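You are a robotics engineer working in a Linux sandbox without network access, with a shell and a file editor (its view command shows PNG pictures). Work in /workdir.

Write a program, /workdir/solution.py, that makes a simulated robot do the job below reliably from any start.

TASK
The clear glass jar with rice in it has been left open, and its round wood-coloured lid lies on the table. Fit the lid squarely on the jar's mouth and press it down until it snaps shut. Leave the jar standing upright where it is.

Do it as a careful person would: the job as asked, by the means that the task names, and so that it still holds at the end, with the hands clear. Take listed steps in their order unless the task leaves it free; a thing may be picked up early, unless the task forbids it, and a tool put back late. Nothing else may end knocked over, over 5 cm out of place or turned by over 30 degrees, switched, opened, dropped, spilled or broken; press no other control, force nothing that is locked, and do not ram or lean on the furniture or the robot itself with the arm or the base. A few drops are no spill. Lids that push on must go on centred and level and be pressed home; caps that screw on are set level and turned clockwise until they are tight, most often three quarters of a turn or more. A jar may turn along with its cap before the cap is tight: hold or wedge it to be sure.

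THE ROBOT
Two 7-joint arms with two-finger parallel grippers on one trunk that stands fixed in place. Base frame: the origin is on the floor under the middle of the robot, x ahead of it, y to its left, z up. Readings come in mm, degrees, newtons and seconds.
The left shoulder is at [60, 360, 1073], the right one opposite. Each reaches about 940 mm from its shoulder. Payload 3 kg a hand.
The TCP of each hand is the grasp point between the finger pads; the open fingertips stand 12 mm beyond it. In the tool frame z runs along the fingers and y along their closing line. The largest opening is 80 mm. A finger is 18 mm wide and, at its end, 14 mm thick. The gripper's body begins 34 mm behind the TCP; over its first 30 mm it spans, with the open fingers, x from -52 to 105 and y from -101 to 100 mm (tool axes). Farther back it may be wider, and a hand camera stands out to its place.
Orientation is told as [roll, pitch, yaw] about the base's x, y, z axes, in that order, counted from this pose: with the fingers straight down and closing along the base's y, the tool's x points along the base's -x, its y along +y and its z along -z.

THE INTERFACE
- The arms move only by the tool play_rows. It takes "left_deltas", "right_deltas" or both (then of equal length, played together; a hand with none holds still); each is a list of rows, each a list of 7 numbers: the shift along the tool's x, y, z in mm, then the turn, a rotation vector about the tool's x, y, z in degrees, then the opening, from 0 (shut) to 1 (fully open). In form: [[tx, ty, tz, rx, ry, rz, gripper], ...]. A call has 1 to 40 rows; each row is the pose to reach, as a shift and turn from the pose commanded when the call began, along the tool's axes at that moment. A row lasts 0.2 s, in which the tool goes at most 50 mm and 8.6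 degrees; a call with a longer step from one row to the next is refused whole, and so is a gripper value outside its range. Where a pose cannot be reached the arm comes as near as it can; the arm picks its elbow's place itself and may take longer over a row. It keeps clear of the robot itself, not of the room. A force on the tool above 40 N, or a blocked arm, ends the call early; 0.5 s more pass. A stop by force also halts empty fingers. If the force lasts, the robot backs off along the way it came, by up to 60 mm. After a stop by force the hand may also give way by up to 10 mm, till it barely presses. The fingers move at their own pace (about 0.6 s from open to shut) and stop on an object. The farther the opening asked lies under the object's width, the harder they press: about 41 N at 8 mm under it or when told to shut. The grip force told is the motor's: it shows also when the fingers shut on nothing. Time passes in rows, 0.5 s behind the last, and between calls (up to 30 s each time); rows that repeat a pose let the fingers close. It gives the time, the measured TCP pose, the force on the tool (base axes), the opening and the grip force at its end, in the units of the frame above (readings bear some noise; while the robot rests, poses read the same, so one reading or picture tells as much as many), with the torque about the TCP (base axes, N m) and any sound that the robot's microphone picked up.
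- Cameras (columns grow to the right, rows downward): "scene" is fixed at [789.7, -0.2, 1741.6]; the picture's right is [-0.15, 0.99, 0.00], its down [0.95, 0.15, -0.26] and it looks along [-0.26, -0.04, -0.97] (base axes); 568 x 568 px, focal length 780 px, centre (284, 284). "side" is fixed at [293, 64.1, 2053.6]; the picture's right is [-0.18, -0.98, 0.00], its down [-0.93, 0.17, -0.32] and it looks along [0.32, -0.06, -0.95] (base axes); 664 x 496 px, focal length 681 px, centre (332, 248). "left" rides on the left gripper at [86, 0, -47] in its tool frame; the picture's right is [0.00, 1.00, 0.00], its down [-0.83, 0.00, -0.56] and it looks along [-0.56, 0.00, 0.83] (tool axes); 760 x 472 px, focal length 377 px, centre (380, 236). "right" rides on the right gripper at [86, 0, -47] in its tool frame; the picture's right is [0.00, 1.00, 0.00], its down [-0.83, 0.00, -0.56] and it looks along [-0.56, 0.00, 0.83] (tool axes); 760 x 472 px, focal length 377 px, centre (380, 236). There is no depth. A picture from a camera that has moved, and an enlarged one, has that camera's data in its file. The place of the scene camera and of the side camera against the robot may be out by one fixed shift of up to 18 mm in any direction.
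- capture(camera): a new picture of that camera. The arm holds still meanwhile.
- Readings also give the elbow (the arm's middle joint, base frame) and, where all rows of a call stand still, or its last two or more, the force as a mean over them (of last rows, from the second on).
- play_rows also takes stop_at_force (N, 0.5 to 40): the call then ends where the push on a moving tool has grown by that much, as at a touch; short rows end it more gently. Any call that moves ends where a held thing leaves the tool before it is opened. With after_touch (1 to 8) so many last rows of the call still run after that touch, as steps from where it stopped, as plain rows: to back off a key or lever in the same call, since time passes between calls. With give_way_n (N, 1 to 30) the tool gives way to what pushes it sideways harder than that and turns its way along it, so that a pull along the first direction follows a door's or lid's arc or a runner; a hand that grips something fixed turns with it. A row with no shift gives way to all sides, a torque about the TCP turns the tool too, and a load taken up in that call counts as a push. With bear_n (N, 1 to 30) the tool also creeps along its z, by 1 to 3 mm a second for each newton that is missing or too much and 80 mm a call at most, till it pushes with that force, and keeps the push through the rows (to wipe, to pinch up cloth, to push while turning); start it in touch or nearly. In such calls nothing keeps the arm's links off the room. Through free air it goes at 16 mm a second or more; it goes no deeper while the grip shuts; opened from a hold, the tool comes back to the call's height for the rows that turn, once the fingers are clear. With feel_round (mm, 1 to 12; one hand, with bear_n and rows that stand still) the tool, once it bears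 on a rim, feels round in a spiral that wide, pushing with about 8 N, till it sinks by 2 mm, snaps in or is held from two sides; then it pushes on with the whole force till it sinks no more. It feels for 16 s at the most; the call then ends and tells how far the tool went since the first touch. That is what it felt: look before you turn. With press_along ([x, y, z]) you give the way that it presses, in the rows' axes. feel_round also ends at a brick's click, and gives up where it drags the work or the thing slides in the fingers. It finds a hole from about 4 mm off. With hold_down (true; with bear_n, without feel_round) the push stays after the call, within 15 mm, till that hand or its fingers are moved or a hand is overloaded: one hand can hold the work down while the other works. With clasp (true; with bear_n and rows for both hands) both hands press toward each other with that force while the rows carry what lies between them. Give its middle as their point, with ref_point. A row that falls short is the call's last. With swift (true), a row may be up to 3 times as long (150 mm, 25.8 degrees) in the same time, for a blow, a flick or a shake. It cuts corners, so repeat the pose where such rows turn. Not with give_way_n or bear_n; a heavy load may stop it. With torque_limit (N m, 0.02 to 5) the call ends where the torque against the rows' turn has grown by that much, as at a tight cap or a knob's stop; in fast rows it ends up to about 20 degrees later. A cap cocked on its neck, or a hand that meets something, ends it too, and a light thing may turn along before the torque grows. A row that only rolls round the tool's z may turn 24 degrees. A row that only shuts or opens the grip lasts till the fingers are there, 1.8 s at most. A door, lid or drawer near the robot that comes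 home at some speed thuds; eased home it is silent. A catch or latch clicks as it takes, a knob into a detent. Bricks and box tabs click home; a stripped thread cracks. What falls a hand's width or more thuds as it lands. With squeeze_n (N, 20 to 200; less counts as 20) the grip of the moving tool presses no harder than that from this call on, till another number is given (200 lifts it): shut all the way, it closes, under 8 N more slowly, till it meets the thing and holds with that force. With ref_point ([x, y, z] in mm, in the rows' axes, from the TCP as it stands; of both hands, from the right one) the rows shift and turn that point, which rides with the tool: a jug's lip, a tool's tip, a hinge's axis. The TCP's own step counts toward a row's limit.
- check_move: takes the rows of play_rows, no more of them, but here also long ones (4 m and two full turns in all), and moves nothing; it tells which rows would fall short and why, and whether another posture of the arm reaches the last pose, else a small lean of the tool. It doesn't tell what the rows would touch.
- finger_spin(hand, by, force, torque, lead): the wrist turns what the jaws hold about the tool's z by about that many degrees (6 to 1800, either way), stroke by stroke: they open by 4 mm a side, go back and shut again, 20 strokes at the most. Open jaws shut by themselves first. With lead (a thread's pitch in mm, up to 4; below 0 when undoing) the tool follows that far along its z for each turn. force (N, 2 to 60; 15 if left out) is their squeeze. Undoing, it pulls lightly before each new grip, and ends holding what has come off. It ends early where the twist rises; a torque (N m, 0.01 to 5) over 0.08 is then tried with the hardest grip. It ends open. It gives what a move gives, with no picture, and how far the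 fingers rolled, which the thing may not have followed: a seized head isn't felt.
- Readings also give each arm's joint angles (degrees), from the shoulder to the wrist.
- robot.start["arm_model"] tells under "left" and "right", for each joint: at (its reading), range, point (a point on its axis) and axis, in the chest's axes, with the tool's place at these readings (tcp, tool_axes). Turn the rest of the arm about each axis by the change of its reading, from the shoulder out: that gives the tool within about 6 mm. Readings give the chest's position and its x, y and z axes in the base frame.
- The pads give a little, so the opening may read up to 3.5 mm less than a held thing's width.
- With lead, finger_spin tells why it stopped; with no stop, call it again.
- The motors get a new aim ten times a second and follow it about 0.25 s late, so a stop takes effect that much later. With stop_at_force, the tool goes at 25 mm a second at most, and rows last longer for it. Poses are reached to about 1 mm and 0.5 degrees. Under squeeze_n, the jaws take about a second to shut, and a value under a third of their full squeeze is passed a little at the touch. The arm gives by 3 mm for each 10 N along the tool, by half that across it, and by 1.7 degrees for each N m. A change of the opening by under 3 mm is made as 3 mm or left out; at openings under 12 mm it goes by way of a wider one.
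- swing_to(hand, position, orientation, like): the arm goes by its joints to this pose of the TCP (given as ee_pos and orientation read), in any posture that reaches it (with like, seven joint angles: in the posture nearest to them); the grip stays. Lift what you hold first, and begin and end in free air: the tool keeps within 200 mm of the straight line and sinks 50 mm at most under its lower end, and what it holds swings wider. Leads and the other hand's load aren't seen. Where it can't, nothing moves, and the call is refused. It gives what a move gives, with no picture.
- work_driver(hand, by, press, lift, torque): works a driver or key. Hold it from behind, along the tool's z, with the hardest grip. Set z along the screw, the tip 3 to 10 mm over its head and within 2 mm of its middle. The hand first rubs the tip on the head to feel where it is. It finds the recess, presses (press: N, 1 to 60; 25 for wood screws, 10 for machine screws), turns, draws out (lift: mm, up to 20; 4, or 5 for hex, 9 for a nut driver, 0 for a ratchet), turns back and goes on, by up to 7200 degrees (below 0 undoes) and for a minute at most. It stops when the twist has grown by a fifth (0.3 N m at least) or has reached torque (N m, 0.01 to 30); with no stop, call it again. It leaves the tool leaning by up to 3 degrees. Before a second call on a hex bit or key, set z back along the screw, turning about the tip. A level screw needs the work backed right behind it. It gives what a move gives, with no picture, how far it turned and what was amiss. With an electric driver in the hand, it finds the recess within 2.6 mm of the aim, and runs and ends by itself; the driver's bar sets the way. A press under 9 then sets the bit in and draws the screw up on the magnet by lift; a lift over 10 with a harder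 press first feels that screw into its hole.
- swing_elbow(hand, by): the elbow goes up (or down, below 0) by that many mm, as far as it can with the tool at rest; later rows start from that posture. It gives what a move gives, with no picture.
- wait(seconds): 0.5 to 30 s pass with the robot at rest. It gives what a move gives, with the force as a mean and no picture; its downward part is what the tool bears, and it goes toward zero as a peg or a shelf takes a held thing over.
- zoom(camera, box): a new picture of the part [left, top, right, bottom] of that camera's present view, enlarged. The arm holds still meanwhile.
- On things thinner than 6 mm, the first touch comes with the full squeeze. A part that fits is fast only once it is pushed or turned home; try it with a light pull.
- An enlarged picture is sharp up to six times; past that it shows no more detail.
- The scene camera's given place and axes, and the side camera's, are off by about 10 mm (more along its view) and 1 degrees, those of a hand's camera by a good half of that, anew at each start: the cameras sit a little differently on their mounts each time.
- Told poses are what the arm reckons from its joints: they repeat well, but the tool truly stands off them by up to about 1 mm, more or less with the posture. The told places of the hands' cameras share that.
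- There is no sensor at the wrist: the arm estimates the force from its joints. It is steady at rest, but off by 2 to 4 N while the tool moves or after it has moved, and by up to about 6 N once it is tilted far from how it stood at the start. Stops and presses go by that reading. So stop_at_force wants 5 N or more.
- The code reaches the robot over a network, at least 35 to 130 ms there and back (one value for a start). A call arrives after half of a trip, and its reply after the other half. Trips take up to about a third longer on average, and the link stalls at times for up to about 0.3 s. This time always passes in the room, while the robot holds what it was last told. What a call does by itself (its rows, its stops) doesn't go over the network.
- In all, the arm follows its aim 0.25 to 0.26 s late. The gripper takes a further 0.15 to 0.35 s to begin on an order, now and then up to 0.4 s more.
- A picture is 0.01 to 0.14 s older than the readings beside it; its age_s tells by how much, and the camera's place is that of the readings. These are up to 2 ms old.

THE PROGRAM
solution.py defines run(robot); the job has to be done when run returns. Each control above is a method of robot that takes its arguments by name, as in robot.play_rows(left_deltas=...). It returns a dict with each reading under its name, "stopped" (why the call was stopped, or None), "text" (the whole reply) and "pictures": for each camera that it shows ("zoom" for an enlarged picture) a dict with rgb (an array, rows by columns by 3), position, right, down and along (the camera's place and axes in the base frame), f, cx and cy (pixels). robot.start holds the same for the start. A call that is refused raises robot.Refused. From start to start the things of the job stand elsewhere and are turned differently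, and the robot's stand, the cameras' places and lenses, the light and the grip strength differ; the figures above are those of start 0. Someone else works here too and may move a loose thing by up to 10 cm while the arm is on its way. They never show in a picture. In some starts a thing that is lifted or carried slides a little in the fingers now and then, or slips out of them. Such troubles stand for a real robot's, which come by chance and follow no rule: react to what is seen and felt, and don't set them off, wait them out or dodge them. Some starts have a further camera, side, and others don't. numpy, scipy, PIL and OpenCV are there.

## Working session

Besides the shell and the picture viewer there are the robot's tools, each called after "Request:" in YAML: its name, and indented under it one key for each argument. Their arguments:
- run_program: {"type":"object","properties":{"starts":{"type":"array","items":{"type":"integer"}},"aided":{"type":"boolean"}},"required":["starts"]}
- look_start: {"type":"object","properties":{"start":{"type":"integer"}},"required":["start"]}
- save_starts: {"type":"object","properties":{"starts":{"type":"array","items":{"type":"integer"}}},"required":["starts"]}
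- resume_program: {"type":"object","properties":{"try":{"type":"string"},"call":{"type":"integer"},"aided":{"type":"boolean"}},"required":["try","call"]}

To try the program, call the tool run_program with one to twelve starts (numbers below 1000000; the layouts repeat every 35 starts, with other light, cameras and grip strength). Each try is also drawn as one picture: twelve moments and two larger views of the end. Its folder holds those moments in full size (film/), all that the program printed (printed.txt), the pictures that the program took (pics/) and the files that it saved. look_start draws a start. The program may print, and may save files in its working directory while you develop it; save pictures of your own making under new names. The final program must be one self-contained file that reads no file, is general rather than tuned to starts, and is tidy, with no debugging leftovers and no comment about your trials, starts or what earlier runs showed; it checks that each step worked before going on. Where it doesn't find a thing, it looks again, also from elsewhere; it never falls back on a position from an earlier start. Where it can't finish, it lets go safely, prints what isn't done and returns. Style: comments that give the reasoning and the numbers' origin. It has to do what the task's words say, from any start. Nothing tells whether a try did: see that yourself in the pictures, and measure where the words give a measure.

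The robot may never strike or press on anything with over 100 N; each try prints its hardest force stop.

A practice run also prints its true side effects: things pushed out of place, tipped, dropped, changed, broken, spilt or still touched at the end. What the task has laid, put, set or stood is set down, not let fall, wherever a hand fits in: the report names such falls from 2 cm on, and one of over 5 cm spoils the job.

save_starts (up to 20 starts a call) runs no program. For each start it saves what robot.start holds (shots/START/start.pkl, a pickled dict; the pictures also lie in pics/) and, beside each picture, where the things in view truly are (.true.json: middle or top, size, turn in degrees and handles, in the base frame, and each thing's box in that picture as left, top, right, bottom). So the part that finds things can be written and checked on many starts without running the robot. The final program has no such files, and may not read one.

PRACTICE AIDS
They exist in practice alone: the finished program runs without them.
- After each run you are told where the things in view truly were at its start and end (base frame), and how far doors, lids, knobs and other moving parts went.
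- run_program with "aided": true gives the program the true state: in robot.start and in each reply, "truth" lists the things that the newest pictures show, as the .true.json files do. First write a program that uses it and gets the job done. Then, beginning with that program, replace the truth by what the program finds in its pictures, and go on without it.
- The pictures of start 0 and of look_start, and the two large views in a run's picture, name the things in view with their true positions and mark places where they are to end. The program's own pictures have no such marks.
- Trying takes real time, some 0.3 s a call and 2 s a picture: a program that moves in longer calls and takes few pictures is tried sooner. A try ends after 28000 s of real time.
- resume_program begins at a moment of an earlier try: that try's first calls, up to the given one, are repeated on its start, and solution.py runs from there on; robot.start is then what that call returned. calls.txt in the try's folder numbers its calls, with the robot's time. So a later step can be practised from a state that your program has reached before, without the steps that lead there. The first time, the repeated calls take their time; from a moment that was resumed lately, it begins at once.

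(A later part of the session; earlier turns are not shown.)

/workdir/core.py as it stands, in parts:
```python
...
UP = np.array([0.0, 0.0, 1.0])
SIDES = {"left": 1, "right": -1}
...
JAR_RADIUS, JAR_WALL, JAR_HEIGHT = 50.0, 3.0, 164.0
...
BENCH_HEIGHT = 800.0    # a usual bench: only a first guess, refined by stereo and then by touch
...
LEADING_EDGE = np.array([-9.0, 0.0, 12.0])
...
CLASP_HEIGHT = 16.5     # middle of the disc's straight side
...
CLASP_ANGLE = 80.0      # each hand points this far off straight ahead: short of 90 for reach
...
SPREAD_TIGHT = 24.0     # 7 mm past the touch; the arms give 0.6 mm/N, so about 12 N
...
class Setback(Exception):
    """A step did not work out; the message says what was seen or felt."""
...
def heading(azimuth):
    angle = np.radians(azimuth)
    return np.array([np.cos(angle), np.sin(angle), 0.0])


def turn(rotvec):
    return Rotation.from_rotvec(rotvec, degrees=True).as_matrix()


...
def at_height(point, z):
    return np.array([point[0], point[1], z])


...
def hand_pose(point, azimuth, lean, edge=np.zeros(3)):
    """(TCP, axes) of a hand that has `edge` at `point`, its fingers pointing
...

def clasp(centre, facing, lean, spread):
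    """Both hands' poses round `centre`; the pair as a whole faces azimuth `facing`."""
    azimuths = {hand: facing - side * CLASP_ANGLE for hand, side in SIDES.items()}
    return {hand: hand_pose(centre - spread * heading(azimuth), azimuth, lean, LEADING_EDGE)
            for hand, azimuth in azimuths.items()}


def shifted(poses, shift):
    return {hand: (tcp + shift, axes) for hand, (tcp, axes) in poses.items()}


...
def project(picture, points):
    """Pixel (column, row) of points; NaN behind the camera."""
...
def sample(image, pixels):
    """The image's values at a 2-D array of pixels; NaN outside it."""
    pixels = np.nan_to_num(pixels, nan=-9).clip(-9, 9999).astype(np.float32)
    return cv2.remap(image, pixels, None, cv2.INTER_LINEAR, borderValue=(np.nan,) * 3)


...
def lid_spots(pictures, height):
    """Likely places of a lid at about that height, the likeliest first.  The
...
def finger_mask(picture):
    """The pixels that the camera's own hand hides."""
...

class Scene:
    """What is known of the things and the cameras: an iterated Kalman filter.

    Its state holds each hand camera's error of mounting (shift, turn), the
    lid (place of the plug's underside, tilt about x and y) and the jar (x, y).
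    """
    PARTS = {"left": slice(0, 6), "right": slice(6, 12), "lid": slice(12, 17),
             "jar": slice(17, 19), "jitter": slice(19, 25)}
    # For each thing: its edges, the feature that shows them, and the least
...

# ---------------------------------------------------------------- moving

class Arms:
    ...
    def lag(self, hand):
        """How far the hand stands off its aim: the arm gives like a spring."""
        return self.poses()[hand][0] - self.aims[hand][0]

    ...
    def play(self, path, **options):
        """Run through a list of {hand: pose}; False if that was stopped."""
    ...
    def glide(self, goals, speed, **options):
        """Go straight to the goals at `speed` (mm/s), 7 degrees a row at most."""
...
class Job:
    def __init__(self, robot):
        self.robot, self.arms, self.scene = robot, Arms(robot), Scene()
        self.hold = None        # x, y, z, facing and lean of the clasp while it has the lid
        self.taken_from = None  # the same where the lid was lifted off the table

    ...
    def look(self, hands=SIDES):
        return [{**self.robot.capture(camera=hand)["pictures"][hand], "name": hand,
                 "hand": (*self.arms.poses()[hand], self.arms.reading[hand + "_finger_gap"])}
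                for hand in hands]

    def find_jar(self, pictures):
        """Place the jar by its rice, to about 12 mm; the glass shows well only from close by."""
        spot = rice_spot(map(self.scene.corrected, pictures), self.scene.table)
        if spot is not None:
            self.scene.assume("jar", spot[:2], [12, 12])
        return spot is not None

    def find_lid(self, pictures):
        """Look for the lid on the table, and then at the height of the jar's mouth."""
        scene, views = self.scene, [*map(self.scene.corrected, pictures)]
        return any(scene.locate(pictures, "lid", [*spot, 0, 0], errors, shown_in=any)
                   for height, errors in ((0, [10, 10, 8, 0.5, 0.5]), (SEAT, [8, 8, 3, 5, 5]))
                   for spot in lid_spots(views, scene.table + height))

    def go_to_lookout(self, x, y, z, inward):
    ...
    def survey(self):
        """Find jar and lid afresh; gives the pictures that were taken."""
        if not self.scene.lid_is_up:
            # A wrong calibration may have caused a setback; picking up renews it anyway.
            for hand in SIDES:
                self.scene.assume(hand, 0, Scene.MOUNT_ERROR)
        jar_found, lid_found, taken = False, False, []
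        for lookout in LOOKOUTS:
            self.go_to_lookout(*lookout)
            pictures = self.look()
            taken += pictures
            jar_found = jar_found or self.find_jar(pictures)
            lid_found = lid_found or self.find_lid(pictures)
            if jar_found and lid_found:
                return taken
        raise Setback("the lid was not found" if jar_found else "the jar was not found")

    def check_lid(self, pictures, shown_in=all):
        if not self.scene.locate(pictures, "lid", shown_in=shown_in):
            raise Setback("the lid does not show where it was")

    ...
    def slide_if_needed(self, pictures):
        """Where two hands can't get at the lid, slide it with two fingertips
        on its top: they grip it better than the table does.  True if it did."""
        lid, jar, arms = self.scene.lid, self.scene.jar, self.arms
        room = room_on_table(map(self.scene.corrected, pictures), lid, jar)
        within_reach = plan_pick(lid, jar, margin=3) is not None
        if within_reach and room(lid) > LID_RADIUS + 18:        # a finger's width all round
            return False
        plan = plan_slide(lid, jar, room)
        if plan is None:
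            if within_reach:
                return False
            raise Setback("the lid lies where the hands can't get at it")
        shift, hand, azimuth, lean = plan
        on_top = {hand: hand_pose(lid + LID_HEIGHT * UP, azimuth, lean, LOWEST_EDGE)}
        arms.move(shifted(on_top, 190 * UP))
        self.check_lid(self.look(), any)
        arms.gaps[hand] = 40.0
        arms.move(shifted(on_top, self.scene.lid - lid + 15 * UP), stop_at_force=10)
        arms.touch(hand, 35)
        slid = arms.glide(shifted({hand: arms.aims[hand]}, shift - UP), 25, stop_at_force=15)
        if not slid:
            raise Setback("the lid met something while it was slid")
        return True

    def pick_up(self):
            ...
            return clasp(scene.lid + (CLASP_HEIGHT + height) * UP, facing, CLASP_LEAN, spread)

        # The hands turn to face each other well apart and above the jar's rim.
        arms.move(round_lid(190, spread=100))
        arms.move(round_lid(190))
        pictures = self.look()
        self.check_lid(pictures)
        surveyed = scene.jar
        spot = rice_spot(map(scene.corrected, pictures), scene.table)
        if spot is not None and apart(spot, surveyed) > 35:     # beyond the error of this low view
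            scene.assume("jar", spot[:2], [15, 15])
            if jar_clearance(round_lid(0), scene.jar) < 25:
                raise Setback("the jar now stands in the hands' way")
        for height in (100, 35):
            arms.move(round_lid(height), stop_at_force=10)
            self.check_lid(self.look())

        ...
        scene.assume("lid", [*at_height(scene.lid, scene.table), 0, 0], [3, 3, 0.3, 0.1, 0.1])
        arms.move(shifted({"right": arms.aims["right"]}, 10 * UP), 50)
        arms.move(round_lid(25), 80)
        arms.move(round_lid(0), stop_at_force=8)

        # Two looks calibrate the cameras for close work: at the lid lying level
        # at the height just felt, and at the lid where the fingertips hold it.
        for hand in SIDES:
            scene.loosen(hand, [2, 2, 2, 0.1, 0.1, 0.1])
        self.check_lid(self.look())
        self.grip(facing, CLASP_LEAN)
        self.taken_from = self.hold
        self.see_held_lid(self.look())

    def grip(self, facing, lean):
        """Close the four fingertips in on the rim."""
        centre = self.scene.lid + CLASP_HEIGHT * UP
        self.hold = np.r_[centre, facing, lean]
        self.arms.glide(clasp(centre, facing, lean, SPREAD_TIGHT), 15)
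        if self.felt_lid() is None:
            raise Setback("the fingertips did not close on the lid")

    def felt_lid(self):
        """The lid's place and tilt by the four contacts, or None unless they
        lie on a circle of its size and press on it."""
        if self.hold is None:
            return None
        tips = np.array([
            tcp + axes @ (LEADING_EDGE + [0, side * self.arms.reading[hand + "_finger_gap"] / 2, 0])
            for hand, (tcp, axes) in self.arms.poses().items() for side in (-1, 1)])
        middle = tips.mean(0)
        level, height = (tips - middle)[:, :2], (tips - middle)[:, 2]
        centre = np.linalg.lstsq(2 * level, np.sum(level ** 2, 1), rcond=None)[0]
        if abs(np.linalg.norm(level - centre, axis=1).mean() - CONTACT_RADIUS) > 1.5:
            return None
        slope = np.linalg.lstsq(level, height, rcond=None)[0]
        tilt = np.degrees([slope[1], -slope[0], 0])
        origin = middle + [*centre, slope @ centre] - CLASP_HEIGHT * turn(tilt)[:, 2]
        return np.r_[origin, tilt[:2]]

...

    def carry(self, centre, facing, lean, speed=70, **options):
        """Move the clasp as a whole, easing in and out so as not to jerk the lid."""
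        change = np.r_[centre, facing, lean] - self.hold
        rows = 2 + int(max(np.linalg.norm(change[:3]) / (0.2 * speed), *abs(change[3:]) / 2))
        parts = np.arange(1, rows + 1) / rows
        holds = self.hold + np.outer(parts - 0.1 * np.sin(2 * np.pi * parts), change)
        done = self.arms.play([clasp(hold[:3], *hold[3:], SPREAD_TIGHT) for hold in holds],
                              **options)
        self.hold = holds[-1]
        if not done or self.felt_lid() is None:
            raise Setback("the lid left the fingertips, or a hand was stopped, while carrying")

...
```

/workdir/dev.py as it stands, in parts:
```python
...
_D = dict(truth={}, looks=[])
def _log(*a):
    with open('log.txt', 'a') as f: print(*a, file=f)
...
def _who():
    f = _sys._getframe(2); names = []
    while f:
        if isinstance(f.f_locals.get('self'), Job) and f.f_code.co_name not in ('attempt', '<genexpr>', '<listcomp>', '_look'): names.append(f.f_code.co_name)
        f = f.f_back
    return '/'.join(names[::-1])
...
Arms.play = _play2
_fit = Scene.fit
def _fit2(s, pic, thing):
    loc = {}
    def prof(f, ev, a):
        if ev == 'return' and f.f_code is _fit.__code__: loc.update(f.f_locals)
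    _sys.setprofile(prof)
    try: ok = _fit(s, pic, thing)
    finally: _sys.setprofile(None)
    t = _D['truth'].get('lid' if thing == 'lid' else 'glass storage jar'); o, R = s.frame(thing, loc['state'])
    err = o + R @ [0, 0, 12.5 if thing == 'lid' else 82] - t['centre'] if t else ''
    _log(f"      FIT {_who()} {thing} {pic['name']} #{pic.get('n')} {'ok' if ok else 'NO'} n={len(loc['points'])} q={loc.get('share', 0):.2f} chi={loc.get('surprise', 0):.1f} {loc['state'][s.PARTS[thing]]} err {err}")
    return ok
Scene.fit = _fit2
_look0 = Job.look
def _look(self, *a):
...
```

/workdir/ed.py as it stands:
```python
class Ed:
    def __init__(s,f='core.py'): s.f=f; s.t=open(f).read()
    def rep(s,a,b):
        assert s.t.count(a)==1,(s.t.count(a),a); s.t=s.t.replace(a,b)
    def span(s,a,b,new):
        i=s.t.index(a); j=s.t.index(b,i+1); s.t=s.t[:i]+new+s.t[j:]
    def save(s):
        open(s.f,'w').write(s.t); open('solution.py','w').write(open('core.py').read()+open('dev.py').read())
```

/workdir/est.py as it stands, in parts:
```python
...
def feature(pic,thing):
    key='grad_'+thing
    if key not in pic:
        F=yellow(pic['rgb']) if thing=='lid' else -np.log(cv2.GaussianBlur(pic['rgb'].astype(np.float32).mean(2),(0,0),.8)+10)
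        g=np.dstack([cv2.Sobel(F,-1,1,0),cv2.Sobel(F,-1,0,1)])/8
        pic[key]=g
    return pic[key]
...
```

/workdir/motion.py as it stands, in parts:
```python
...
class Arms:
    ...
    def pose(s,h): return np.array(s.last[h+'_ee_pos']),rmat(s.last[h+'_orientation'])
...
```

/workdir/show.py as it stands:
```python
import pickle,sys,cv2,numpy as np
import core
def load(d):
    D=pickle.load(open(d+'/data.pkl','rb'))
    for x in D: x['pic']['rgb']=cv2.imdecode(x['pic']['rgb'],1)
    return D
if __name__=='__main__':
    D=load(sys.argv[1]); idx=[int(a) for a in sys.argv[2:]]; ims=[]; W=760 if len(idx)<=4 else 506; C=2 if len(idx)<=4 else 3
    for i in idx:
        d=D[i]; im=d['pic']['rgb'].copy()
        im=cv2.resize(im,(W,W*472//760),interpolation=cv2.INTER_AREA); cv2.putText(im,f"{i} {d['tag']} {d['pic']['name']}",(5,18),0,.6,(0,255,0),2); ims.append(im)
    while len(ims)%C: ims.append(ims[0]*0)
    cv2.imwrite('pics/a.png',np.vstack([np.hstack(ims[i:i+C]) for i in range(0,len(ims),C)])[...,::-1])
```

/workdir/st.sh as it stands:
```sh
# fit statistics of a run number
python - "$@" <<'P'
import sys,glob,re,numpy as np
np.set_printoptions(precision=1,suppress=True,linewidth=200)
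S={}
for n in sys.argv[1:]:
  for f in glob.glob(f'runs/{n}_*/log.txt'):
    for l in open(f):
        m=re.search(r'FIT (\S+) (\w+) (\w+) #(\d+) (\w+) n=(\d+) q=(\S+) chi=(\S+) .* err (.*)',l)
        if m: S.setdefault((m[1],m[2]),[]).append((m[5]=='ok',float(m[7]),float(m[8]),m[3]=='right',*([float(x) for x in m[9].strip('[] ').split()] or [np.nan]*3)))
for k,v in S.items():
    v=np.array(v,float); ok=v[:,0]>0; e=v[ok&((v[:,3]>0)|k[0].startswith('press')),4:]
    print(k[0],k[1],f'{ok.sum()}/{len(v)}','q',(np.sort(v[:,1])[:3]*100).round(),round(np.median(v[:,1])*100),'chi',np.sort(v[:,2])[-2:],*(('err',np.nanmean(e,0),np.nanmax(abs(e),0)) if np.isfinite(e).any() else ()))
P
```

```bash
cd /workdir && grep -E "bring_to_jar|pick_up/(see|grip)" runs/012_start9/log.txt | sed 's/  */ /g' | cut -c1-200 | head -24; grep -h "press" runs/012_start{4,9}/log.txt | grep -v FIT | sed 's/  */ /g' | cut -c1-120; grep -h snap runs/012*/log.txt | cut -c1-100; python show.py runs/012_start9 14 15 16 17
```

```text
 71.3 pick_up/grip l [ 651.1 -227.5 820.4] e[-2.2 2.7 -2.1] F[-14.3 9.9 2.1] g77.2 r [ 710.5 -288.7 825.5] e[ 4.5 -5.9 3. ] F[12.7 -8.9 -1. ] g77.5 
 FIT pick_up/see_held_lid lid left #18 ok n=126 q=0.90 chi=1.3 [ 687.5 -253.3 801.8 -2. -2. ] err [0. 0.2 0.3]
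 FIT pick_up/see_held_lid lid right #19 ok n=112 q=0.89 chi=2.3 [ 687.4 -253.1 801.5 -1.9 -1.9] err [-0. 0.3 -0. ]
 75.7 bring_to_jar/carry l [ 651. -228.4 1019.9] e[-2.3 1.8 -5.1] F[-13.9 11.5 -3.6] g77.4 r [ 709.9 -289.5 1028.4] e[ 3.9 -6.7 3.4] F[13.6 -8.5 2.4] g77.8 
 81.1 bring_to_jar/carry l [ 616.1 39.4 1024.2] e[ 1.7 5.6 -0.8] F[-0.1 12.6 -0.8] g77.5 r [ 615.3 -46.5 1025.6] e[ 0.9 -5.9 0.6] F[ 0.3 -13. -0.3] g77.4 
 LOOK bring_to_jar gla[687,0,882]t0 lid[624,-4,1014]t3 felt [ 623.8 -3.9 1002.4 -1.4 0. ] table 800.1
 FIT bring_to_jar/see_held_lid lid left #20 ok n=130 q=0.87 chi=6.7 [624.3 -4. 998.1 0.9 0.5] err [ 0.4 -0.2 -3.4]
 FIT bring_to_jar/see_held_lid lid right #21 NO n=130 q=0.58 chi=33.7 [ 624.4 -3.9 1001.3 0.8 0.4] err [ 0.4 -0.1 -0.2]
 82.7 bring_to_jar/carry l [ 616.1 39.4 1024.1] e[ 1.7 5.6 -0.9] F[-0.1 12.6 -0.9] g77.5 r [ 615.4 -46.5 1025.6] e[ 1. -5.9 0.6] F[ 0.3 -12.9 -0.2] g77.4 
 83.7 bring_to_jar/carry l [ 616.1 39.4 1024.1] e[ 1.7 5.6 -0.9] F[-0.2 12.6 -1. ] g77.5 r [ 615.4 -46.5 1025.6] e[ 1. -5.9 0.6] F[ 0.3 -12.9 -0.1] g77.4 
 LOOK bring_to_jar gla[687,0,882]t0 lid[624,-4,1014]t4 felt [ 623.8 -3.9 1002.4 -1.5 0. ] table 800.1
 FIT bring_to_jar/see_held_lid lid left #22 ok n=130 q=0.81 chi=4.7 [624.2 -4. 997.9 1. 0.5] err [ 0.3 -0.2 -3.6]
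 FIT bring_to_jar/see_held_lid lid right #23 NO n=129 q=0.62 chi=35.5 [ 624.2 -3.8 1001.3 0.8 0.5] err [ 0.3 -0. -0.2]
 85.4 bring_to_jar/carry l [ 616.1 39.4 1024.1] e[ 1.7 5.6 -0.9] F[-0.2 12.6 -1. ] g77.5 r [ 615.4 -46.5 1025.6] e[ 1. -5.9 0.6] F[ 0.3 -12.8 -0.3] g77.4 
 86.4 bring_to_jar/carry l [ 616.1 39.4 1024.1] e[ 1.7 5.6 -0.9] F[-0.2 12.6 -1.1] g77.5 r [ 615.4 -46.5 1025.6] e[ 1. -5.9 0.6] F[ 0.2 -12.8 -0.2] g77.4 
 LOOK bring_to_jar gla[687,0,882]t0 lid[624,-4,1014]t4 felt [ 623.8 -3.9 1002.4 -1.5 0. ] table 800.1
 FIT bring_to_jar/see_held_lid lid left #24 ok n=130 q=0.81 chi=5.8 [624.3 -4. 997.9 1. 0.4] err [ 0.4 -0.2 -3.6]
 FIT bring_to_jar/see_held_lid lid right #25 NO n=123 q=0.20 chi=0.0 [624.3 -4. 997.9 1. 0.4] err [ 0.4 -0.2 -3.6]
 88.1 bring_to_jar/carry l [ 616.1 39.4 1024.1] e[ 1.7 5.6 -0.9] F[-0.2 12.7 -1. ] g77.5 r [ 615.4 -46.5 1025.6] e[ 1. -5.9 0.6] F[ 0.4 -12.7 0. ] g77.4 
 89.1 bring_to_jar/carry l [ 616.1 39.4 1024.1] e[ 1.7 5.6 -0.9] F[-0.2 12.6 -1. ] g77.5 r [ 615.4 -46.5 1025.6] e[ 1. -5.9 0.6] F[ 0.4 -12.9 -0.1] g77.4 
 LOOK bring_to_jar gla[687,0,882]t0 lid[624,-4,1014]t4 felt [ 623.8 -3.9 1002.4 -1.5 0. ] table 800.1
 FIT bring_to_jar/see_held_lid lid left #26 ok n=130 q=0.78 chi=5.5 [624.3 -4. 997.9 1. 0.5] err [ 0.4 -0.2 -3.6]
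 FIT bring_to_jar/see_held_lid lid right #27 NO n=129 q=0.61 chi=36.1 [ 624.3 -3.9 1001.2 0.8 0.4] err [ 0.4 -0.1 -0.3]
 90.7 bring_to_jar/carry l [ 616.1 39.4 1024.1] e[ 1.7 5.6 -0.9] F[-0.2 12.5 -1.1] g77.5 r [ 615.4 -46.5 1025.7] e[ 1. -5.9 0.7] F[ 0.3 -12.8 -0.2] g77.4 
 75.1 press l [ 844.9 285.2 1018.1] e[ 0. -0.3 -0.7] F[1.8 0.9 0.9] g75.0 r [ 794.4 44.5 1018.4] e[ 0.7 -0.4 -0.4] F[-2.
 76.7 press r [ 760.5 22.3 1005.7] e[-0. 0.1 0.1] F[-1.6 0.9 0.5] g75.0 
 80.4 press l [ 844.5 160.4 1035.1] e[-0.4 -0.3 0.2] F[-0.2 -1.7 0.8] g0.0 
 81.8 press l [ 844.8 160.4 1003.2] e[-0.1 -0.3 0.3] F[-0.4 -1. 1.8] g0.0 
 LOOK press gla[841,161,882]t0 lid[841,161,968]t0 felt None table 800.2
 84.5 press l [845. 160.9 995.6] e[0. 0. 0.] F[-1.1 -0.8 2.6] g0.0 {'heard': 'snap', 'stopped in row 9 (left hand)': 'th
 85.5 press l [845. 160.9 995.6] e[0. 0. 3.] F[-1.4 0.3 5.7] g0.0 
 86.5 press l [845. 160.9 995.5] e[ 0.2 -0.3 5.9] F[-2.3 -0.2 9.5] g0.0 
 87.5 press l [844.8 160.9 995.5] e[ 0.4 -0.4 8.9] F[-0.2 0.2 13.2] g0.0 
 88.5 press l [844.8 161. 995.5] e[ 0.3 -0.6 11.9] F[ 0.1 -1.3 17. ] g0.0 
 89.5 press l [844.9 160.8 995.5] e[ 0.3 -0.7 14.9] F[-4.6 -0.4 21.1] g0.0 
 90.5 press l [844.8 161. 995.5] e[ 1.1 -0.6 17.9] F[-1.3 -0.7 24.8] g0.0 
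 92.2 press l [844.8 161. 995.7] e[0. 0. 0.2] F[-0.5 0.3 3.5] g0.0 
 93.6 press l [ 844.7 161.1 1054.6] e[-0.1 0.1 -0.9] F[ 0.1 0.6 -0.2] g0.0 
 LOOK press gla[841,161,882]t0 lid[841,161,968]t0 felt None table 800.2
113.4 press l [ 663.9 122.6 1026.9] e[ 0.3 -0.4 0.2] F[-0.3 1.4 -1.2] g76.0 r [ 663.3 -120.5 1026.3] e[-0.3 0.4 -0.4] F[
114.8 press r [ 605.7 -137.2 1005.5] e[ 0.6 0.3 -0.3] F[-1.3 -0.5 -2. ] g76.0 
117.9 press l [ 693.8 1.3 1033.3] e[-0.3 0.2 0.5] F[ 0.5 1.7 -1.6] g0.0 
119.3 press l [ 694. 1.2 1000.8] e[-0.1 0.1 0. ] F[ 0.8 1.4 -1.1] g0.0 
 LOOK press gla[686,0,882]t0 lid[686,0,968]t0 felt None table 800.1
121.5 press l [694. 1.3 993.8] e[0. 0. 0.] F[1.3 3.7 1.2] g0.0 {'heard': 'snap', 'stopped in row 6 (left hand)': 'the fo
122.5 press l [693.9 1. 993.8] e[-0.1 -0.3 3. ] F[-1. 2.9 5.2] g0.0 
123.5 press l [693.9 1.1 993.8] e[ 0.3 -0.5 6. ] F[-1.6 2.1 9.9] g0.0 
124.5 press l [693.8 1.1 993.7] e[ 0.6 -0.6 8.9] F[ 0.9 1.5 14. ] g0.0 
125.4 press l [693.8 1.1 993.7] e[ 0.6 -0.7 11.9] F[ 0.1 2.2 18.8] g0.0 
126.4 press l [693.8 1.1 993.7] e[ 0.8 -0.8 14.9] F[-1.1 3. 23.7] g0.0 
127.8 press l [693.9 1.2 993.9] e[0.1 0.1 0.2] F[ 0.1 1.8 -0.1] g0.0 
129.2 press l [ 694.3 1.3 1054.2] e[0.5 0.2 0.5] F[ 0.2 1.1 -1.2] g0.0 
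 LOOK press gla[686,0,882]t0 lid[686,0,968]t0 felt None table 800.1
 83.3 press l [776.1   7.9 996.1] e[0. 0. 0.] F[1.1 2.4 2.4] g0.0 {'heard': 'snap', 'stopped in row 
 62.4 press l [663.3 173.5 993.4] e[0. 0. 0.] F[0.3 0.4 1.6] g0.0 {'heard': 'snap', 'stopped in row 
 82.8 press l [743.3 214.  993.3] e[0. 0. 0.] F[1.1 0.1 0.4] g0.0 {'heard': 'snap', 'stopped in row 
 84.5 press l [845.  160.9 995.6] e[0. 0. 0.] F[-1.1 -0.8  2.6] g0.0 {'heard': 'snap', 'stopped in r
 82.7 press l [613.  103.3 993.4] e[0. 0. 0.] F[1.4 1.3 0.3] g0.0 {'heard': 'snap', 'stopped in row 
121.5 press l [694.    1.3 993.8] e[0. 0. 0.] F[1.3 3.7 1.2] g0.0 {'heard': 'snap', 'stopped in row 
```

View /workdir/pics/a.png

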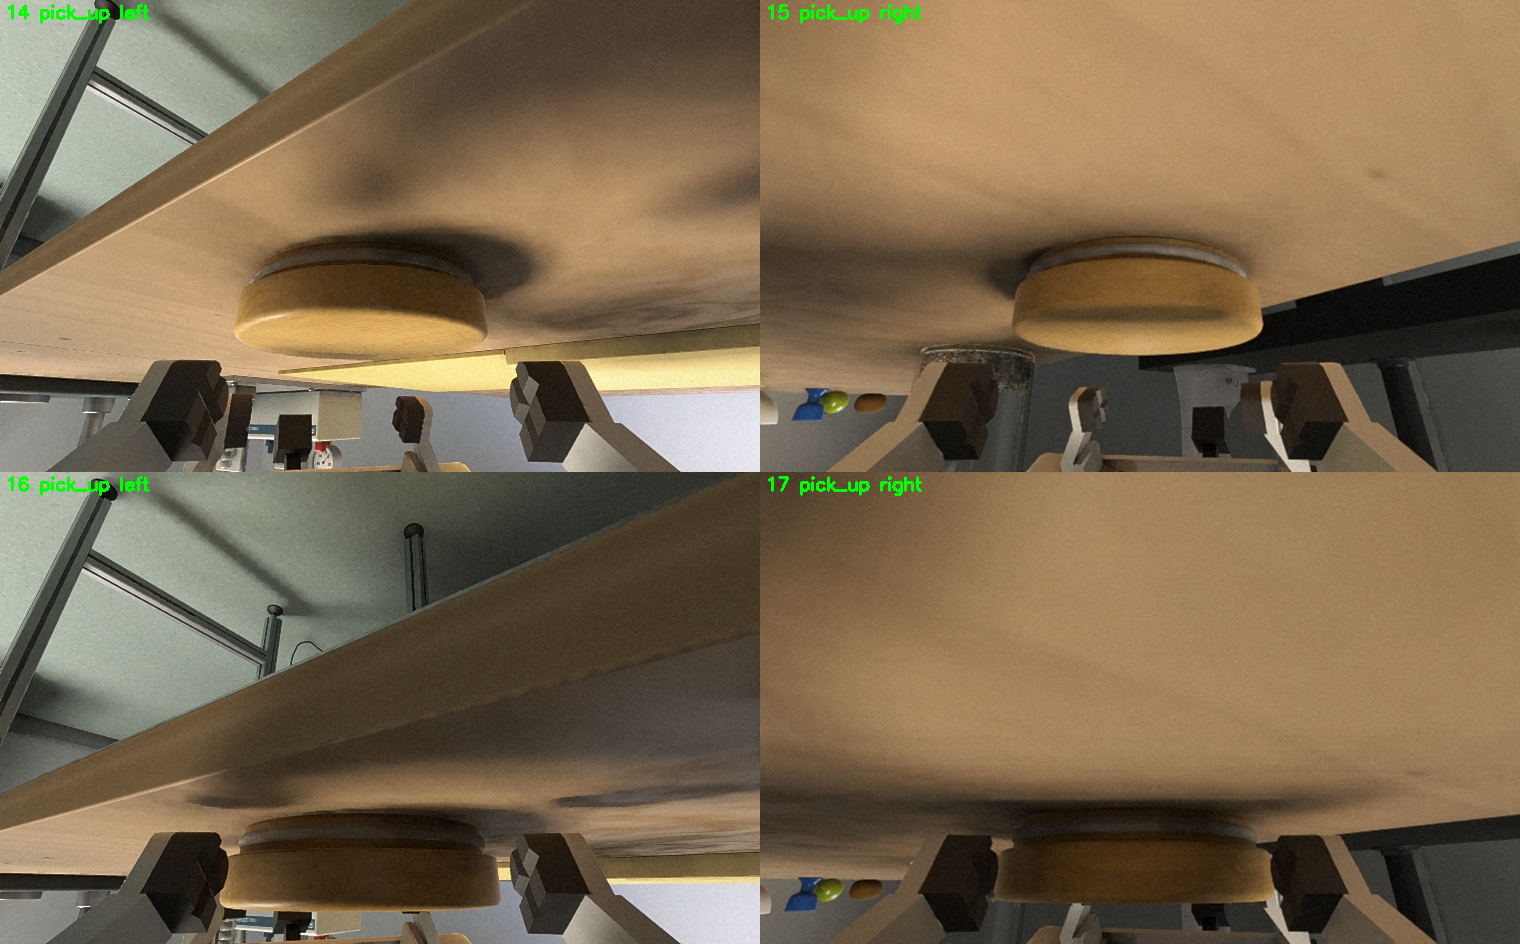

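```bash
cd /workdir && python - <<'E'
from ed import Ed
e=Ed()
e.span("class Scene:","# ---------------------------------------------------------------- moving",'''# One state vector holds all that is estimated: the lid (place of the plug's
# underside, tilt about x and y), the jar (x, y), and for each hand camera a
# shift and a turn that last (its mount) and that change with every pose.
PARTS = {"lid": slice(0, 5), "jar": slice(5, 7), "left mount": slice(7, 13),
         "right mount": slice(13, 19), "left pose": slice(19, 25), "right pose": slice(25, 31)}
MOUNT_ERROR = [4, 4, 6, 0.5, 0.5, 0.5]          # as given for the hand cameras
POSE_ERROR = [0.6, 0.6, 0.6, 0.12, 0.12, 0.12]  # a told pose is up to about 1 mm off
# For each thing: its edges, the feature that shows them, and the least slope
# of that feature per pixel that stands out from a picture's grain.
LOOKS = {"lid": (lid_edges, yellowness, 0.025), "jar": (jar_edges, darkness, 0.008)}


def corrected(picture, state):
    """The picture with its camera where the state puts it."""
    error = state[PARTS[picture["name"] + " mount"]] + state[PARTS[picture["name"] + " pose"]]
    told = np.column_stack([picture["right"], picture["down"], picture["along"]])
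    right, down, along = (told @ turn(error[3:])).T
    return {**picture, "position": picture["position"] + told @ error[:3],
            "right": right, "down": down, "along": along}


class OutOfSight(Exception):
    """Too little of an outline lies in a picture to match it."""


class Sighting:
    """One thing's outline in one picture of a hand camera."""

    def __init__(self, picture, thing, state, table):
        self.picture, self.thing, self.table = picture, thing, table
        self.edges, feature, self.least_slope = LOOKS[thing]
        image = feature(picture)
        self.slopes = -np.dstack([cv2.Sobel(image, -1, 1, 0), cv2.Sobel(image, -1, 0, 1)]) / 8
        self.slopes[finger_mask(corrected(picture, state))] = np.nan

    def frame(self, state):
        values = state[PARTS[self.thing]]
        if self.thing == "jar":
            return at_height(values, self.table), np.eye(3)
        return values[:3], turn([*values[3:], 0])

    def outline(self, state):
        """The edge points in view, their pixels, their normals in the picture,
        and the pixels per mm."""
        (origin, axes), camera = self.frame(state), corrected(self.picture, state)
        eye = (camera["position"] - origin) @ axes
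        points, normals, tangents = self.edges(eye).swapaxes(0, 1)
        pixels, across, along = (project(camera, origin + (points + step) @ axes.T)
                                 for step in (0, normals, tangents))
        length = np.linalg.norm(along - pixels, axis=1) + 1e-9
        normals = (along - pixels)[:, ::-1] * [1, -1] / length[:, None]
        normals *= np.sign(np.sum((across - pixels) * normals, 1, keepdims=True))
        scale = camera["f"] / np.linalg.norm(points - eye, axis=1)
        # An edge seen nearly end-on has no usable direction.
        seen = np.isfinite(sample(self.slopes, pixels[None])[0, :, 0]) & (length > 0.35 * scale)
        if seen.sum() < 40:
            raise OutOfSight
        return points[seen], pixels[seen], normals[seen], scale[seen]

    def pixels(self, state, points, changes):
        """Where the points show for each of some changes to the state, whose turns are small."""
        (origin, axes), camera = self.frame(state), corrected(self.picture, state)
        own = changes[:, None, PARTS[self.thing]]
        own = np.pad(own, ((0, 0), (0, 0), (0, 6 - own.shape[2])))
        moved = sum(changes[:, PARTS[camera["name"] + part]] for part in (" mount", " pose"))
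        moved = moved.reshape(-1, 2, 3) @ [camera["right"], camera["down"], camera["along"]]
        levers = points @ axes.T
        places = origin + levers + own[..., :3] + np.cross(np.radians(own[..., 3:]), levers)
        rays = places - camera["position"] - moved[:, :1]
        return project(camera, camera["position"] + rays - np.cross(np.radians(moved[:, 1:]), rays))

    def search(self, belief, covariance, random):
        """Of many states within the uncertainty, drawn in narrowing rounds,
        the one whose outline lies on the most edges."""
        state, prior = belief, np.linalg.inv(covariance)
        for breadth, count in ((1.3, 8000), (0.4, 2000), (0.15, 1000)):
            points, _, normals, _ = self.outline(state)
            draws = breadth * random.multivariate_normal(0 * state, covariance, count)
            draws[0] = 0
            slopes = sample(self.slopes, self.pixels(state, points, draws))
            falls = np.einsum("dpk,pk->dp", slopes, normals)
            support = np.nansum(np.tanh(falls / (1.5 * self.least_slope)), 1)
            change = state + draws - belief
            state = state + draws[np.argmax(support - np.sum(change @ prior * change, 1) / 4)]
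        return state

    def match(self, guess, width, state):
        """Draw each point of the guessed outline to the clearest edge within
        about `width` mm.  Gives for each: whether there is one, how far it lies
        from the guess and from the state, and how the point moves with the
        state.  All are in mm at the thing, but never finer than 1.7 pixels."""
        points, pixels, normals, scale = self.outline(guess)
        scale = np.maximum(scale, 1.7)[:, None]
        offsets = np.linspace(-2.5, 2.5, 51) * width
        line = pixels[:, None] + offsets[:, None] * (scale * normals)[:, None]
        along = (scale * normals[:, ::-1] * [1, -1])[:, None]
        falls = np.mean([np.sum(sample(self.slopes, line + mm * along) * normals[:, None], -1)
                         for mm in np.linspace(-1.5, 1.5, 7)], 0)
        inner = falls[:, 1:-1]
        peaks = np.where((inner > falls[:, :-2]) & (inner >= falls[:, 2:]), inner, 0)
        peaks[peaks < self.least_slope] = 0
        offset = offsets[1 + np.argmax(peaks * np.exp(-(offsets[1:-1] / width) ** 2 / 2), 1)]
        nudges = 0.01 * np.eye(len(state) + 1, len(state), -1)      # the first row is no change
        places = np.sum((self.pixels(state, points, nudges) - pixels) * normals / scale, -1)
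        return peaks.any(1), offset, offset - places[0], (places[1:] - places[0]).T / 0.01


class Scene:
    """What is known of the things and the cameras: an iterated Kalman filter."""

    def __init__(self):
        size = max(part.stop for part in PARTS.values())
        self.state, self.covariance = np.zeros(size), np.eye(size)
        self.table = BENCH_HEIGHT
        self.random = np.random.default_rng(0)

    @property
    def lid(self):
        return self.state[PARTS["lid"]][:3].copy()

    @property
    def lid_tilt(self):
        return np.r_[self.state[PARTS["lid"]][3:], 0]

    @property
    def lid_is_up(self):
        return self.lid[2] > self.table + JAR_HEIGHT / 2

    @property
    def jar(self):
        return at_height(self.state[PARTS["jar"]], self.table)

    def corrected(self, pictures):
        return [corrected(picture, self.state) for picture in pictures]

    def assume(self, name, values, errors):
        """Forget what was known of one part and start from a guess."""
        part = PARTS[name]
        self.state[part] = values
        self.covariance[part, :] = self.covariance[:, part] = 0
        self.loosen(name, errors)

    def loosen(self, name, errors):
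        self.covariance[PARTS[name], PARTS[name]] += np.diag(np.square(errors))

    def locate(self, pictures, thing, guess=None, errors=None):
        """Whether all the pictures show the thing near a new guess, or else where
        it is believed to be.  If so they refine the state; if not, nothing changes."""
        before = self.state.copy(), self.covariance.copy()
        if guess is not None:
            self.assume(thing, guess, errors)
        for hand in SIDES:
            self.assume(hand + " pose", 0, POSE_ERROR)
        try:
            share, surprise = self.fit(pictures, thing)
        except OutOfSight:
            share = surprise = 0
        # A true match has most of its outline on edges and lies within five
        # standard deviations of what was believed.
        if share > 0.6 and surprise < 5:
            return True
        self.state, self.covariance = before
        return False

    def fit(self, pictures, thing):
        """Fit the state to the outlines by least squares that discount outliers.
        Tells the share that matched in the worst picture, and by how many
        standard deviations the state moved."""
        belief, prior, noise = self.state, np.linalg.inv(self.covariance), 0.7
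        sightings = [Sighting(picture, thing, belief, self.table) for picture in pictures]
        guesses = [sighting.search(belief, self.covariance, self.random) for sighting in sightings]
        # The jar's two faces lie 3 mm apart and must not be mixed up.
        for width in (3, 1.5, 1, noise) if thing == "lid" else (noise, noise):
            matches = [sighting.match(guess, width, self.state)
                       for sighting, guess in zip(sightings, guesses)]
            found, misses, wanted, jacobian = map(np.concatenate, zip(*matches))
            for tolerance in width * np.array([1.5, 1, 0.7, 0.6, 0.6]):
                weights = found / (noise * (1 + (misses / tolerance) ** 2)) ** 2
                information = prior + jacobian.T @ (weights[:, None] * jacobian)
                step = np.linalg.solve(
                    information, prior @ (belief - self.state) + jacobian.T @ (weights * wanted))
                misses = wanted - jacobian @ step
            self.state = self.state + step
            guesses = [self.state] * len(sightings)
        self.covariance = np.linalg.inv(information)
        share = min(np.mean(found & (abs(wanted - jacobian @ step) < noise))
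                    for found, _, wanted, jacobian in matches)
        return share, np.sqrt((self.state - belief) @ prior @ (self.state - belief))


''')
e.t=e.t.replace("map(self.scene.corrected, pictures)","self.scene.corrected(pictures)").replace("map(scene.corrected, pictures)","scene.corrected(pictures)").replace("[*self.scene.corrected(pictures)]","self.scene.corrected(pictures)")
e.rep('''        return any(scene.locate(pictures, "lid", [*spot, 0, 0], errors, shown_in=any)''','''        return any(scene.locate(some, "lid", [*spot, 0, 0], errors)''')
e.rep('''for spot in lid_spots(views, scene.table + height))''','''for spot in lid_spots(views, scene.table + height)
                   for some in (pictures, pictures[:1], pictures[1:]))''')
e.rep("self.scene.assume(hand, 0, Scene.MOUNT_ERROR)",'self.scene.assume(hand + " mount", 0, MOUNT_ERROR)')
e.rep("scene.loosen(hand, [","scene.loosen(hand + \" mount\", [")
e.rep("def check_lid(self, pictures, shown_in=all)","def check_lid(self, pictures)")
e.rep(", shown_in=shown_in","")
e.rep("self.check_lid(self.look(), any)","self.check_lid(self.look([hand]))")
# level trim
e.span("def clasp(","def shifted(",'''def clasp(centre, facing, lean, spread, trim=0.0):
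    """Both hands' poses round `centre`.  The pair as a whole faces azimuth
    `facing`; `trim` raises the left hand and lowers the right one."""
    poses = {}
    for hand, side in SIDES.items():
        azimuth = facing - side * CLASP_ANGLE
        point = centre - spread * heading(azimuth) + side * trim * UP
        poses[hand] = hand_pose(point, azimuth, lean, LEADING_EDGE)
    return poses


''')
e.span("    def grip(self","    def felt_lid(",'''    def grip(self, facing, lean):
        """Close the four fingertips in on the rim.  The squeeze bends one arm
        up and the other down, which would tilt the lid; that is trimmed out."""
        centre, arms = self.scene.lid + CLASP_HEIGHT * UP, self.arms
        arms.glide(clasp(centre, facing, lean, SPREAD_TIGHT), 15)
        trim = (arms.lag("right")[2] - arms.lag("left")[2]) / 2
        arms.glide(clasp(centre, facing, lean, SPREAD_TIGHT, trim), 15)
        self.hold = np.r_[centre, facing, lean, trim]
        if self.felt_lid() is None:
            raise Setback("the fingertips did not close on the lid")

''')
e.rep("def carry(self, centre, facing, lean, speed=70, **options)","def carry(self, centre, facing, lean, trim=0.0, speed=70, **options)")
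e.rep("change = np.r_[centre, facing, lean] - self.hold","change = np.r_[centre, facing, lean, trim] - self.hold")
e.rep('''        done = self.arms.play([clasp(hold[:3], *hold[3:], SPREAD_TIGHT) for hold in holds],
                              **options)''','''        path = [clasp(hold[:3], hold[3], hold[4], SPREAD_TIGHT, hold[5]) for hold in holds]
        done = self.arms.play(path, **options)''')
e.rep("x, y, z, facing and lean of the clasp","x, y, z, facing, lean and trim of the clasp")
e.save()
d=Ed('dev.py')
d.span("_fit = Scene.fit","_look0 =",'''_fit = Scene.fit
def _fit2(s, pics, thing):
    try: q, chi = _fit(s, pics, thing)
    except OutOfSight:
        _log('      OUT OF SIGHT', _who(), thing); raise
    t = _D['truth'].get('lid' if thing == 'lid' else 'glass storage jar')
    c = s.lid + 12.5 * turn(s.lid_tilt)[:, 2] if thing == 'lid' else s.jar + 82 * UP
    _log(f"      FIT {_who()} {thing} right #{pics[0].get('n')} {'ok' if q > .6 and chi < 5 else 'NO'} n={len(pics)} q={q:.2f} chi={chi:.1f} {s.state[PARTS[thing]]} err {c - t['centre'] if t else ''}")
    return q, chi
Scene.fit = _fit2
''')
d.save()
E
```

```text
(no output)
```

Request:
run_program:
  starts: [9,100,101,102,103,104,105,106,107,108,109,110]

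```text
start 9: the program ran to its end; ended at 118 s after 91 calls; force stops 0; side effects: none; picture: runs/013_start9/film.png
truly, at the start (base frame, mm): glass storage jar middle [687.0, 0.0, 882.0], turned -125.0 degrees; lid middle [750.0, -170.0, 813.0], turned -90.0 degrees
truly, at the end (base frame, mm): glass storage jar middle [687.0, 0.0, 882.0], turned -125.0 degrees; lid middle [693.0, -229.0, 813.0], turned -90.0 degrees
Setback: the lid does not show between the fingertips.
Setback: the lid does not show between the fingertips.
Setback: the lid does not show between the fingertips.
Setback: the lid does not show between the fingertips.
Setback: the lid does not show between the fingertips.
Setback: the lid does not show between the fingertips.
Setback: the lid does not show between the fingertips.
Setback: the lid does not show between the fingertips.
Setback: the lid does not show between the fingertips.
Setback: the lid does not show between the fingertips.
Setback: the lid does not show between the fingertips.
Not done: the jar is not shut (the lid does not show between the fingertips).

start 100: the program ran to its end; ended at 95 s after 68 calls; force stops 0; side effects: none; picture: runs/013_start100/film.png
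truly, at the start (base frame, mm): glass storage jar middle [663.0, 96.0, 882.0], turned 63.0 degrees; lid middle [750.0, -120.0, 813.0], turned -90.0 degrees
truly, at the end (base frame, mm): glass storage jar middle [663.0, 96.0, 882.0], turned 63.0 degrees; lid middle [663.0, 96.0, 968.0], turned -130.0 degrees
The lid has snapped shut on the jar.

start 101: the program ran to its end; ended at 96 s after 70 calls; force stops 0; side effects: none; picture: runs/013_start101/film.png
truly, at the start (base frame, mm): glass storage jar middle [722.0, 222.0, 882.0], turned -21.0 degrees; lid middle [800.0, -70.0, 813.0], turned -90.0 degrees
truly, at the end (base frame, mm): glass storage jar middle [722.0, 222.0, 882.0], turned -21.0 degrees; lid middle [722.0, 222.0, 968.0], turned -136.0 degrees
The lid has snapped shut on the jar.

start 102: the program ran to its end; ended at 98 s after 71 calls; force stops 0; side effects: none; picture: runs/013_start102/film.png
truly, at the start (base frame, mm): glass storage jar middle [806.0, 30.0, 882.0], turned 10.0 degrees; lid middle [750.0, -170.0, 813.0], turned -90.0 degrees
truly, at the end (base frame, mm): glass storage jar middle [806.0, 30.0, 882.0], turned 10.0 degrees; lid middle [806.0, 30.0, 968.0], turned -129.0 degrees
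The lid has snapped shut on the jar.

start 103: the program ran to its end; ended at 73 s after 59 calls; force stops 0; side effects: none; picture: runs/013_start103/film.png
truly, at the start (base frame, mm): glass storage jar middle [795.0, 128.0, 882.0], turned -159.0 degrees; lid middle [750.0, -170.0, 813.0], turned -90.0 degrees
truly, at the end (base frame, mm): glass storage jar middle [795.0, 128.0, 882.0], turned -159.0 degrees; lid middle [795.0, 128.0, 968.0], turned -130.0 degrees
The lid has snapped shut on the jar.

start 104: the program ran to its end; ended at 95 s after 70 calls; force stops 0; side effects: none; picture: runs/013_start104/film.png
truly, at the start (base frame, mm): glass storage jar middle [738.0, 37.0, 882.0], turned -134.0 degrees; lid middle [700.0, -120.0, 813.0], turned -90.0 degrees
truly, at the end (base frame, mm): glass storage jar middle [738.0, 37.0, 882.0], turned -134.0 degrees; lid middle [738.0, 37.0, 968.0], turned -133.0 degrees
The lid has snapped shut on the jar.

start 105: the program ran to its end; ended at 70 s after 59 calls; force stops 0; side effects: none; picture: runs/013_start105/film.png
truly, at the start (base frame, mm): glass storage jar middle [724.0, 122.0, 882.0], turned 71.0 degrees; lid middle [750.0, -170.0, 813.0], turned -90.0 degrees
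truly, at the end (base frame, mm): glass storage jar middle [724.0, 122.0, 882.0], turned 71.0 degrees; lid middle [724.0, 122.0, 968.0], turned -114.0 degrees
The lid has snapped shut on the jar.

start 106: the program ran to its end; ended at 71 s after 59 calls; force stops 0; side effects: none; picture: runs/013_start106/film.png
truly, at the start (base frame, mm): glass storage jar middle [617.0, 156.0, 882.0], turned 94.0 degrees; lid middle [700.0, -170.0, 813.0], turned -90.0 degrees
truly, at the end (base frame, mm): glass storage jar middle [617.0, 156.0, 882.0], turned 94.0 degrees; lid middle [617.0, 156.0, 968.0], turned -120.0 degrees
The lid has snapped shut on the jar.

start 107: the program ran to its end; ended at 115 s after 85 calls; force stops 0; side effects: none; picture: runs/013_start107/film.png
truly, at the start (base frame, mm): glass storage jar middle [731.0, 198.0, 882.0], turned 104.0 degrees; lid middle [800.0, -120.0, 813.0], turned -90.0 degrees
truly, at the end (base frame, mm): glass storage jar middle [731.0, 198.0, 882.0], turned 104.0 degrees; lid middle [731.0, 198.0, 968.0], turned -141.0 degrees
Setback: the lid does not show where it was.
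Setback: the lid does not show between the fingertips.
The lid has snapped shut on the jar.

start 108: the program ran to its end; ended at 100 s after 70 calls; force stops 0; side effects: none; picture: runs/013_start108/film.png
truly, at the start (base frame, mm): glass storage jar middle [650.0, 51.0, 882.0], turned 157.0 degrees; lid middle [750.0, -120.0, 813.0], turned -90.0 degrees
truly, at the end (base frame, mm): glass storage jar middle [650.0, 51.0, 882.0], turned 157.0 degrees; lid middle [650.0, 51.0, 968.0], turned -134.0 degrees
The lid has snapped shut on the jar.

start 109: the program ran to its end; ended at 204 s after 132 calls; force stops 0; side effects: none; picture: runs/013_start109/film.png
truly, at the start (base frame, mm): glass storage jar middle [841.0, 161.0, 882.0], turned -68.0 degrees; lid middle [800.0, -120.0, 813.0], turned -90.0 degrees
truly, at the end (base frame, mm): glass storage jar middle [841.0, 161.0, 882.0], turned -68.0 degrees; lid middle [779.0, -100.0, 813.0], turned -90.0 degrees
Setback: the lid does not show where it was.
Setback: the lid does not show where it was.
Setback: the lid does not show where it was.
Setback: the lid does not show where it was.
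Setback: the lid does not show where it was.
Setback: the lid does not show where it was.
Setback: the lid does not show where it was.
Setback: the lid does not show where it was.
Setback: the lid does not show where it was.
Setback: the lid does not show where it was.
Setback: the lid does not show where it was.
Not done: the jar is not shut (the lid does not show where it was).

start 110: the program ran to its end; ended at 106 s after 76 calls; force stops 0; side effects: none; picture: runs/013_start110/film.png
truly, at the start (base frame, mm): glass storage jar middle [604.0, 103.0, 882.0], turned -114.0 degrees; lid middle [700.0, -70.0, 813.0], turned -90.0 degrees
truly, at the end (base frame, mm): glass storage jar middle [604.0, 103.0, 882.0], turned -114.0 degrees; lid middle [604.0, 103.0, 968.0], turned -136.0 degrees
truly, parts that move: left soft finger tip turns from 0 (shut) to 40 (open) degrees: -0 at the start, -0 to -0 on the way, -0 at the end; left soft finger upper link turns from 0 (shut) to 40 (open) degrees: -0.1 at the start, -0.1 to -0.1 on the way, -0.1 at the end; left soft finger lower link turns from 0 (shut) to 40 (open) degrees: -0.1 at the start, -0.1 to -0.1 on the way, -0.1 at the end; left soft finger root turns from 0 (shut) to 40 (open) degrees: -0.2 at the start, -0.2 to -0.2 on the way, -0.2 at the end
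Setback: the jar does not show where it was.
The lid has snapped shut on the jar.
```

```bash
cd /workdir && bash st.sh 013
```

```text
survey/find_lid lid 32/32 q [76. 76. 77.] 82 chi [3. 3.]
slide_if_needed/check_lid lid 9/9 q [76. 82. 84.] 88 chi [3.6 3.6]
pick_up/check_lid lid 56/68 q [69. 74. 75.] 86 chi [5.9 6. ]
pick_up/see_held_lid lid 11/11 q [82. 84. 84.] 90 chi [3.1 3.1]
bring_to_jar/see_held_lid lid 12/23 q [63. 65. 66.] 83 chi [6.2 6.2]
bring_to_jar jar 12/12 q [76. 86. 89.] 92 chi [2.  2.4]
set_in/see_held_lid lid 31/32 q [71. 71. 74.] 90 chi [3.  5.5]
set_in jar 30/31 q [72. 73. 74.] 92 chi [4.5 5.6]
lies_square lid 10/10 q [79. 81. 85.] 89 chi [2.7 2.9]
press/check_lid lid 10/10 q [84. 85. 86.] 90 chi [1.8 1.8]
press lid 10/10 q [82. 84. 86.] 92 chi [1.  1.1]
```

```bash
cd /workdir && for s in 9 109 107 110; do grep -h FIT runs/013_start$s/log.txt | grep -B3 -m1 " NO " | sed 's/  */ /g'; echo; done
cat > refit.py <<'E'
import sys
from core import *
from show import load
np.set_printoptions(precision=2,suppress=True,linewidth=200)
ims=[]
for arg in sys.argv[1:]:
    d,i,thing,*fresh=arg.split(':'); i=int(i); D=load('runs/'+d); pics=[D[i]['pic'],D[i+1]['pic']]
    s=Scene(); s.state,s.covariance,s.table=D[i]['state'].copy(),D[i]['cov'].copy(),D[i]['table']
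    if fresh: s.assume(thing,eval(fresh[0]),[.6,.6,3,4,4] if thing=='lid' else [12,12])
    for h in SIDES: s.assume(h+' pose',0,POSE_ERROR)
    b=s.state.copy(); print(arg,s.fit(pics,thing))
    for k,p in PARTS.items(): print('  ',k,b[p],'->',(s.state-b)[p])
    for p in pics:
        si=Sighting(p,thing,s.state,s.table); pts,px,n,sc=si.outline(s.state); f,off,_,_=si.match(s.state,.7,s.state)
        c=np.clip(np.rint((px.min(0)+px.max(0))/2).astype(int),[190,90],[570,382]); o=c-[190,90]
        im=cv2.resize(p['rgb'][o[1]:o[1]+180,o[0]:o[0]+380],None,fx=2,fy=2,interpolation=cv2.INTER_CUBIC); im=(255*(im/255)**.7).astype(np.uint8)
        for u,ok in zip(px,f&(abs(off)<.7)): cv2.circle(im,tuple(np.rint((u-o)*2+.5).astype(int).tolist()),1,(0,255,0) if ok else (255,0,0),-1)
        ims.append(im)
cv2.imwrite('pics/a.png',np.vstack([np.hstack(ims[i:i+2]) for i in range(0,len(ims),2)])[...,::-1])
E
```

```text
 FIT pick_up/check_lid lid right #9 ok n=2 q=0.84 chi=3.6 [ 690.1 -228.6 798.1 0.1 0.2] err 
 FIT pick_up/check_lid lid right #11 ok n=2 q=0.92 chi=1.4 [ 689.8 -227.8 800. -0. 0. ] err 
 FIT pick_up/see_held_lid lid right #13 ok n=2 q=0.84 chi=2.5 [ 692.5 -229.1 800.4 -1.4 -1.1] err 
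 FIT bring_to_jar/see_held_lid lid right #15 NO n=2 q=0.68 chi=6.2 [ 625.9 -4.4 1000.6 0.8 -0.7] err 

 FIT slide_if_needed/check_lid lid right #2 ok n=1 q=0.95 chi=2.3 [ 808.2 -120.9 794.6 -0. 0.6] err 
 FIT survey/find_lid lid right #3 ok n=2 q=0.82 chi=2.7 [ 786.5 -101.3 795. -0. 0.3] err 
 FIT pick_up/check_lid lid right #5 ok n=2 q=0.86 chi=3.1 [782.8 -99.5 796.8 0.3 0.5] err 
 FIT pick_up/check_lid lid right #7 NO n=2 q=0.88 chi=6.0 [782.3 -98.8 796.1 -0.3 0.3] err 

 FIT slide_if_needed/check_lid lid right #2 ok n=1 q=0.94 chi=3.4 [ 805.2 -121.8 794.2 0. 0.7] err 
 FIT survey/find_lid lid right #3 ok n=2 q=0.78 chi=1.8 [ 787.6 -102.4 795.2 -0. 0. ] err 
 FIT pick_up/check_lid lid right #5 ok n=2 q=0.80 chi=2.8 [ 785.7 -100.6 798. 0.4 0.2] err 
 FIT pick_up/check_lid lid right #7 NO n=2 q=0.88 chi=5.1 [ 785.2 -100.2 797.1 -0. 0. ] err 

 FIT bring_to_jar/see_held_lid lid right #15 ok n=2 q=0.91 chi=0.9 [ 551.4 100.2 1004. 0.8 0. ] err 
 FIT bring_to_jar jar right #15 ok n=2 q=0.93 chi=1.7 [603.8 103.4] err 
 FIT set_in/see_held_lid lid right #17 ok n=2 q=0.91 chi=0.7 [605.4 104.2 983.2 0.2 0.1] err 
 FIT set_in jar right #17 NO n=2 q=0.78 chi=5.6 [603.3 102.2] err 
```

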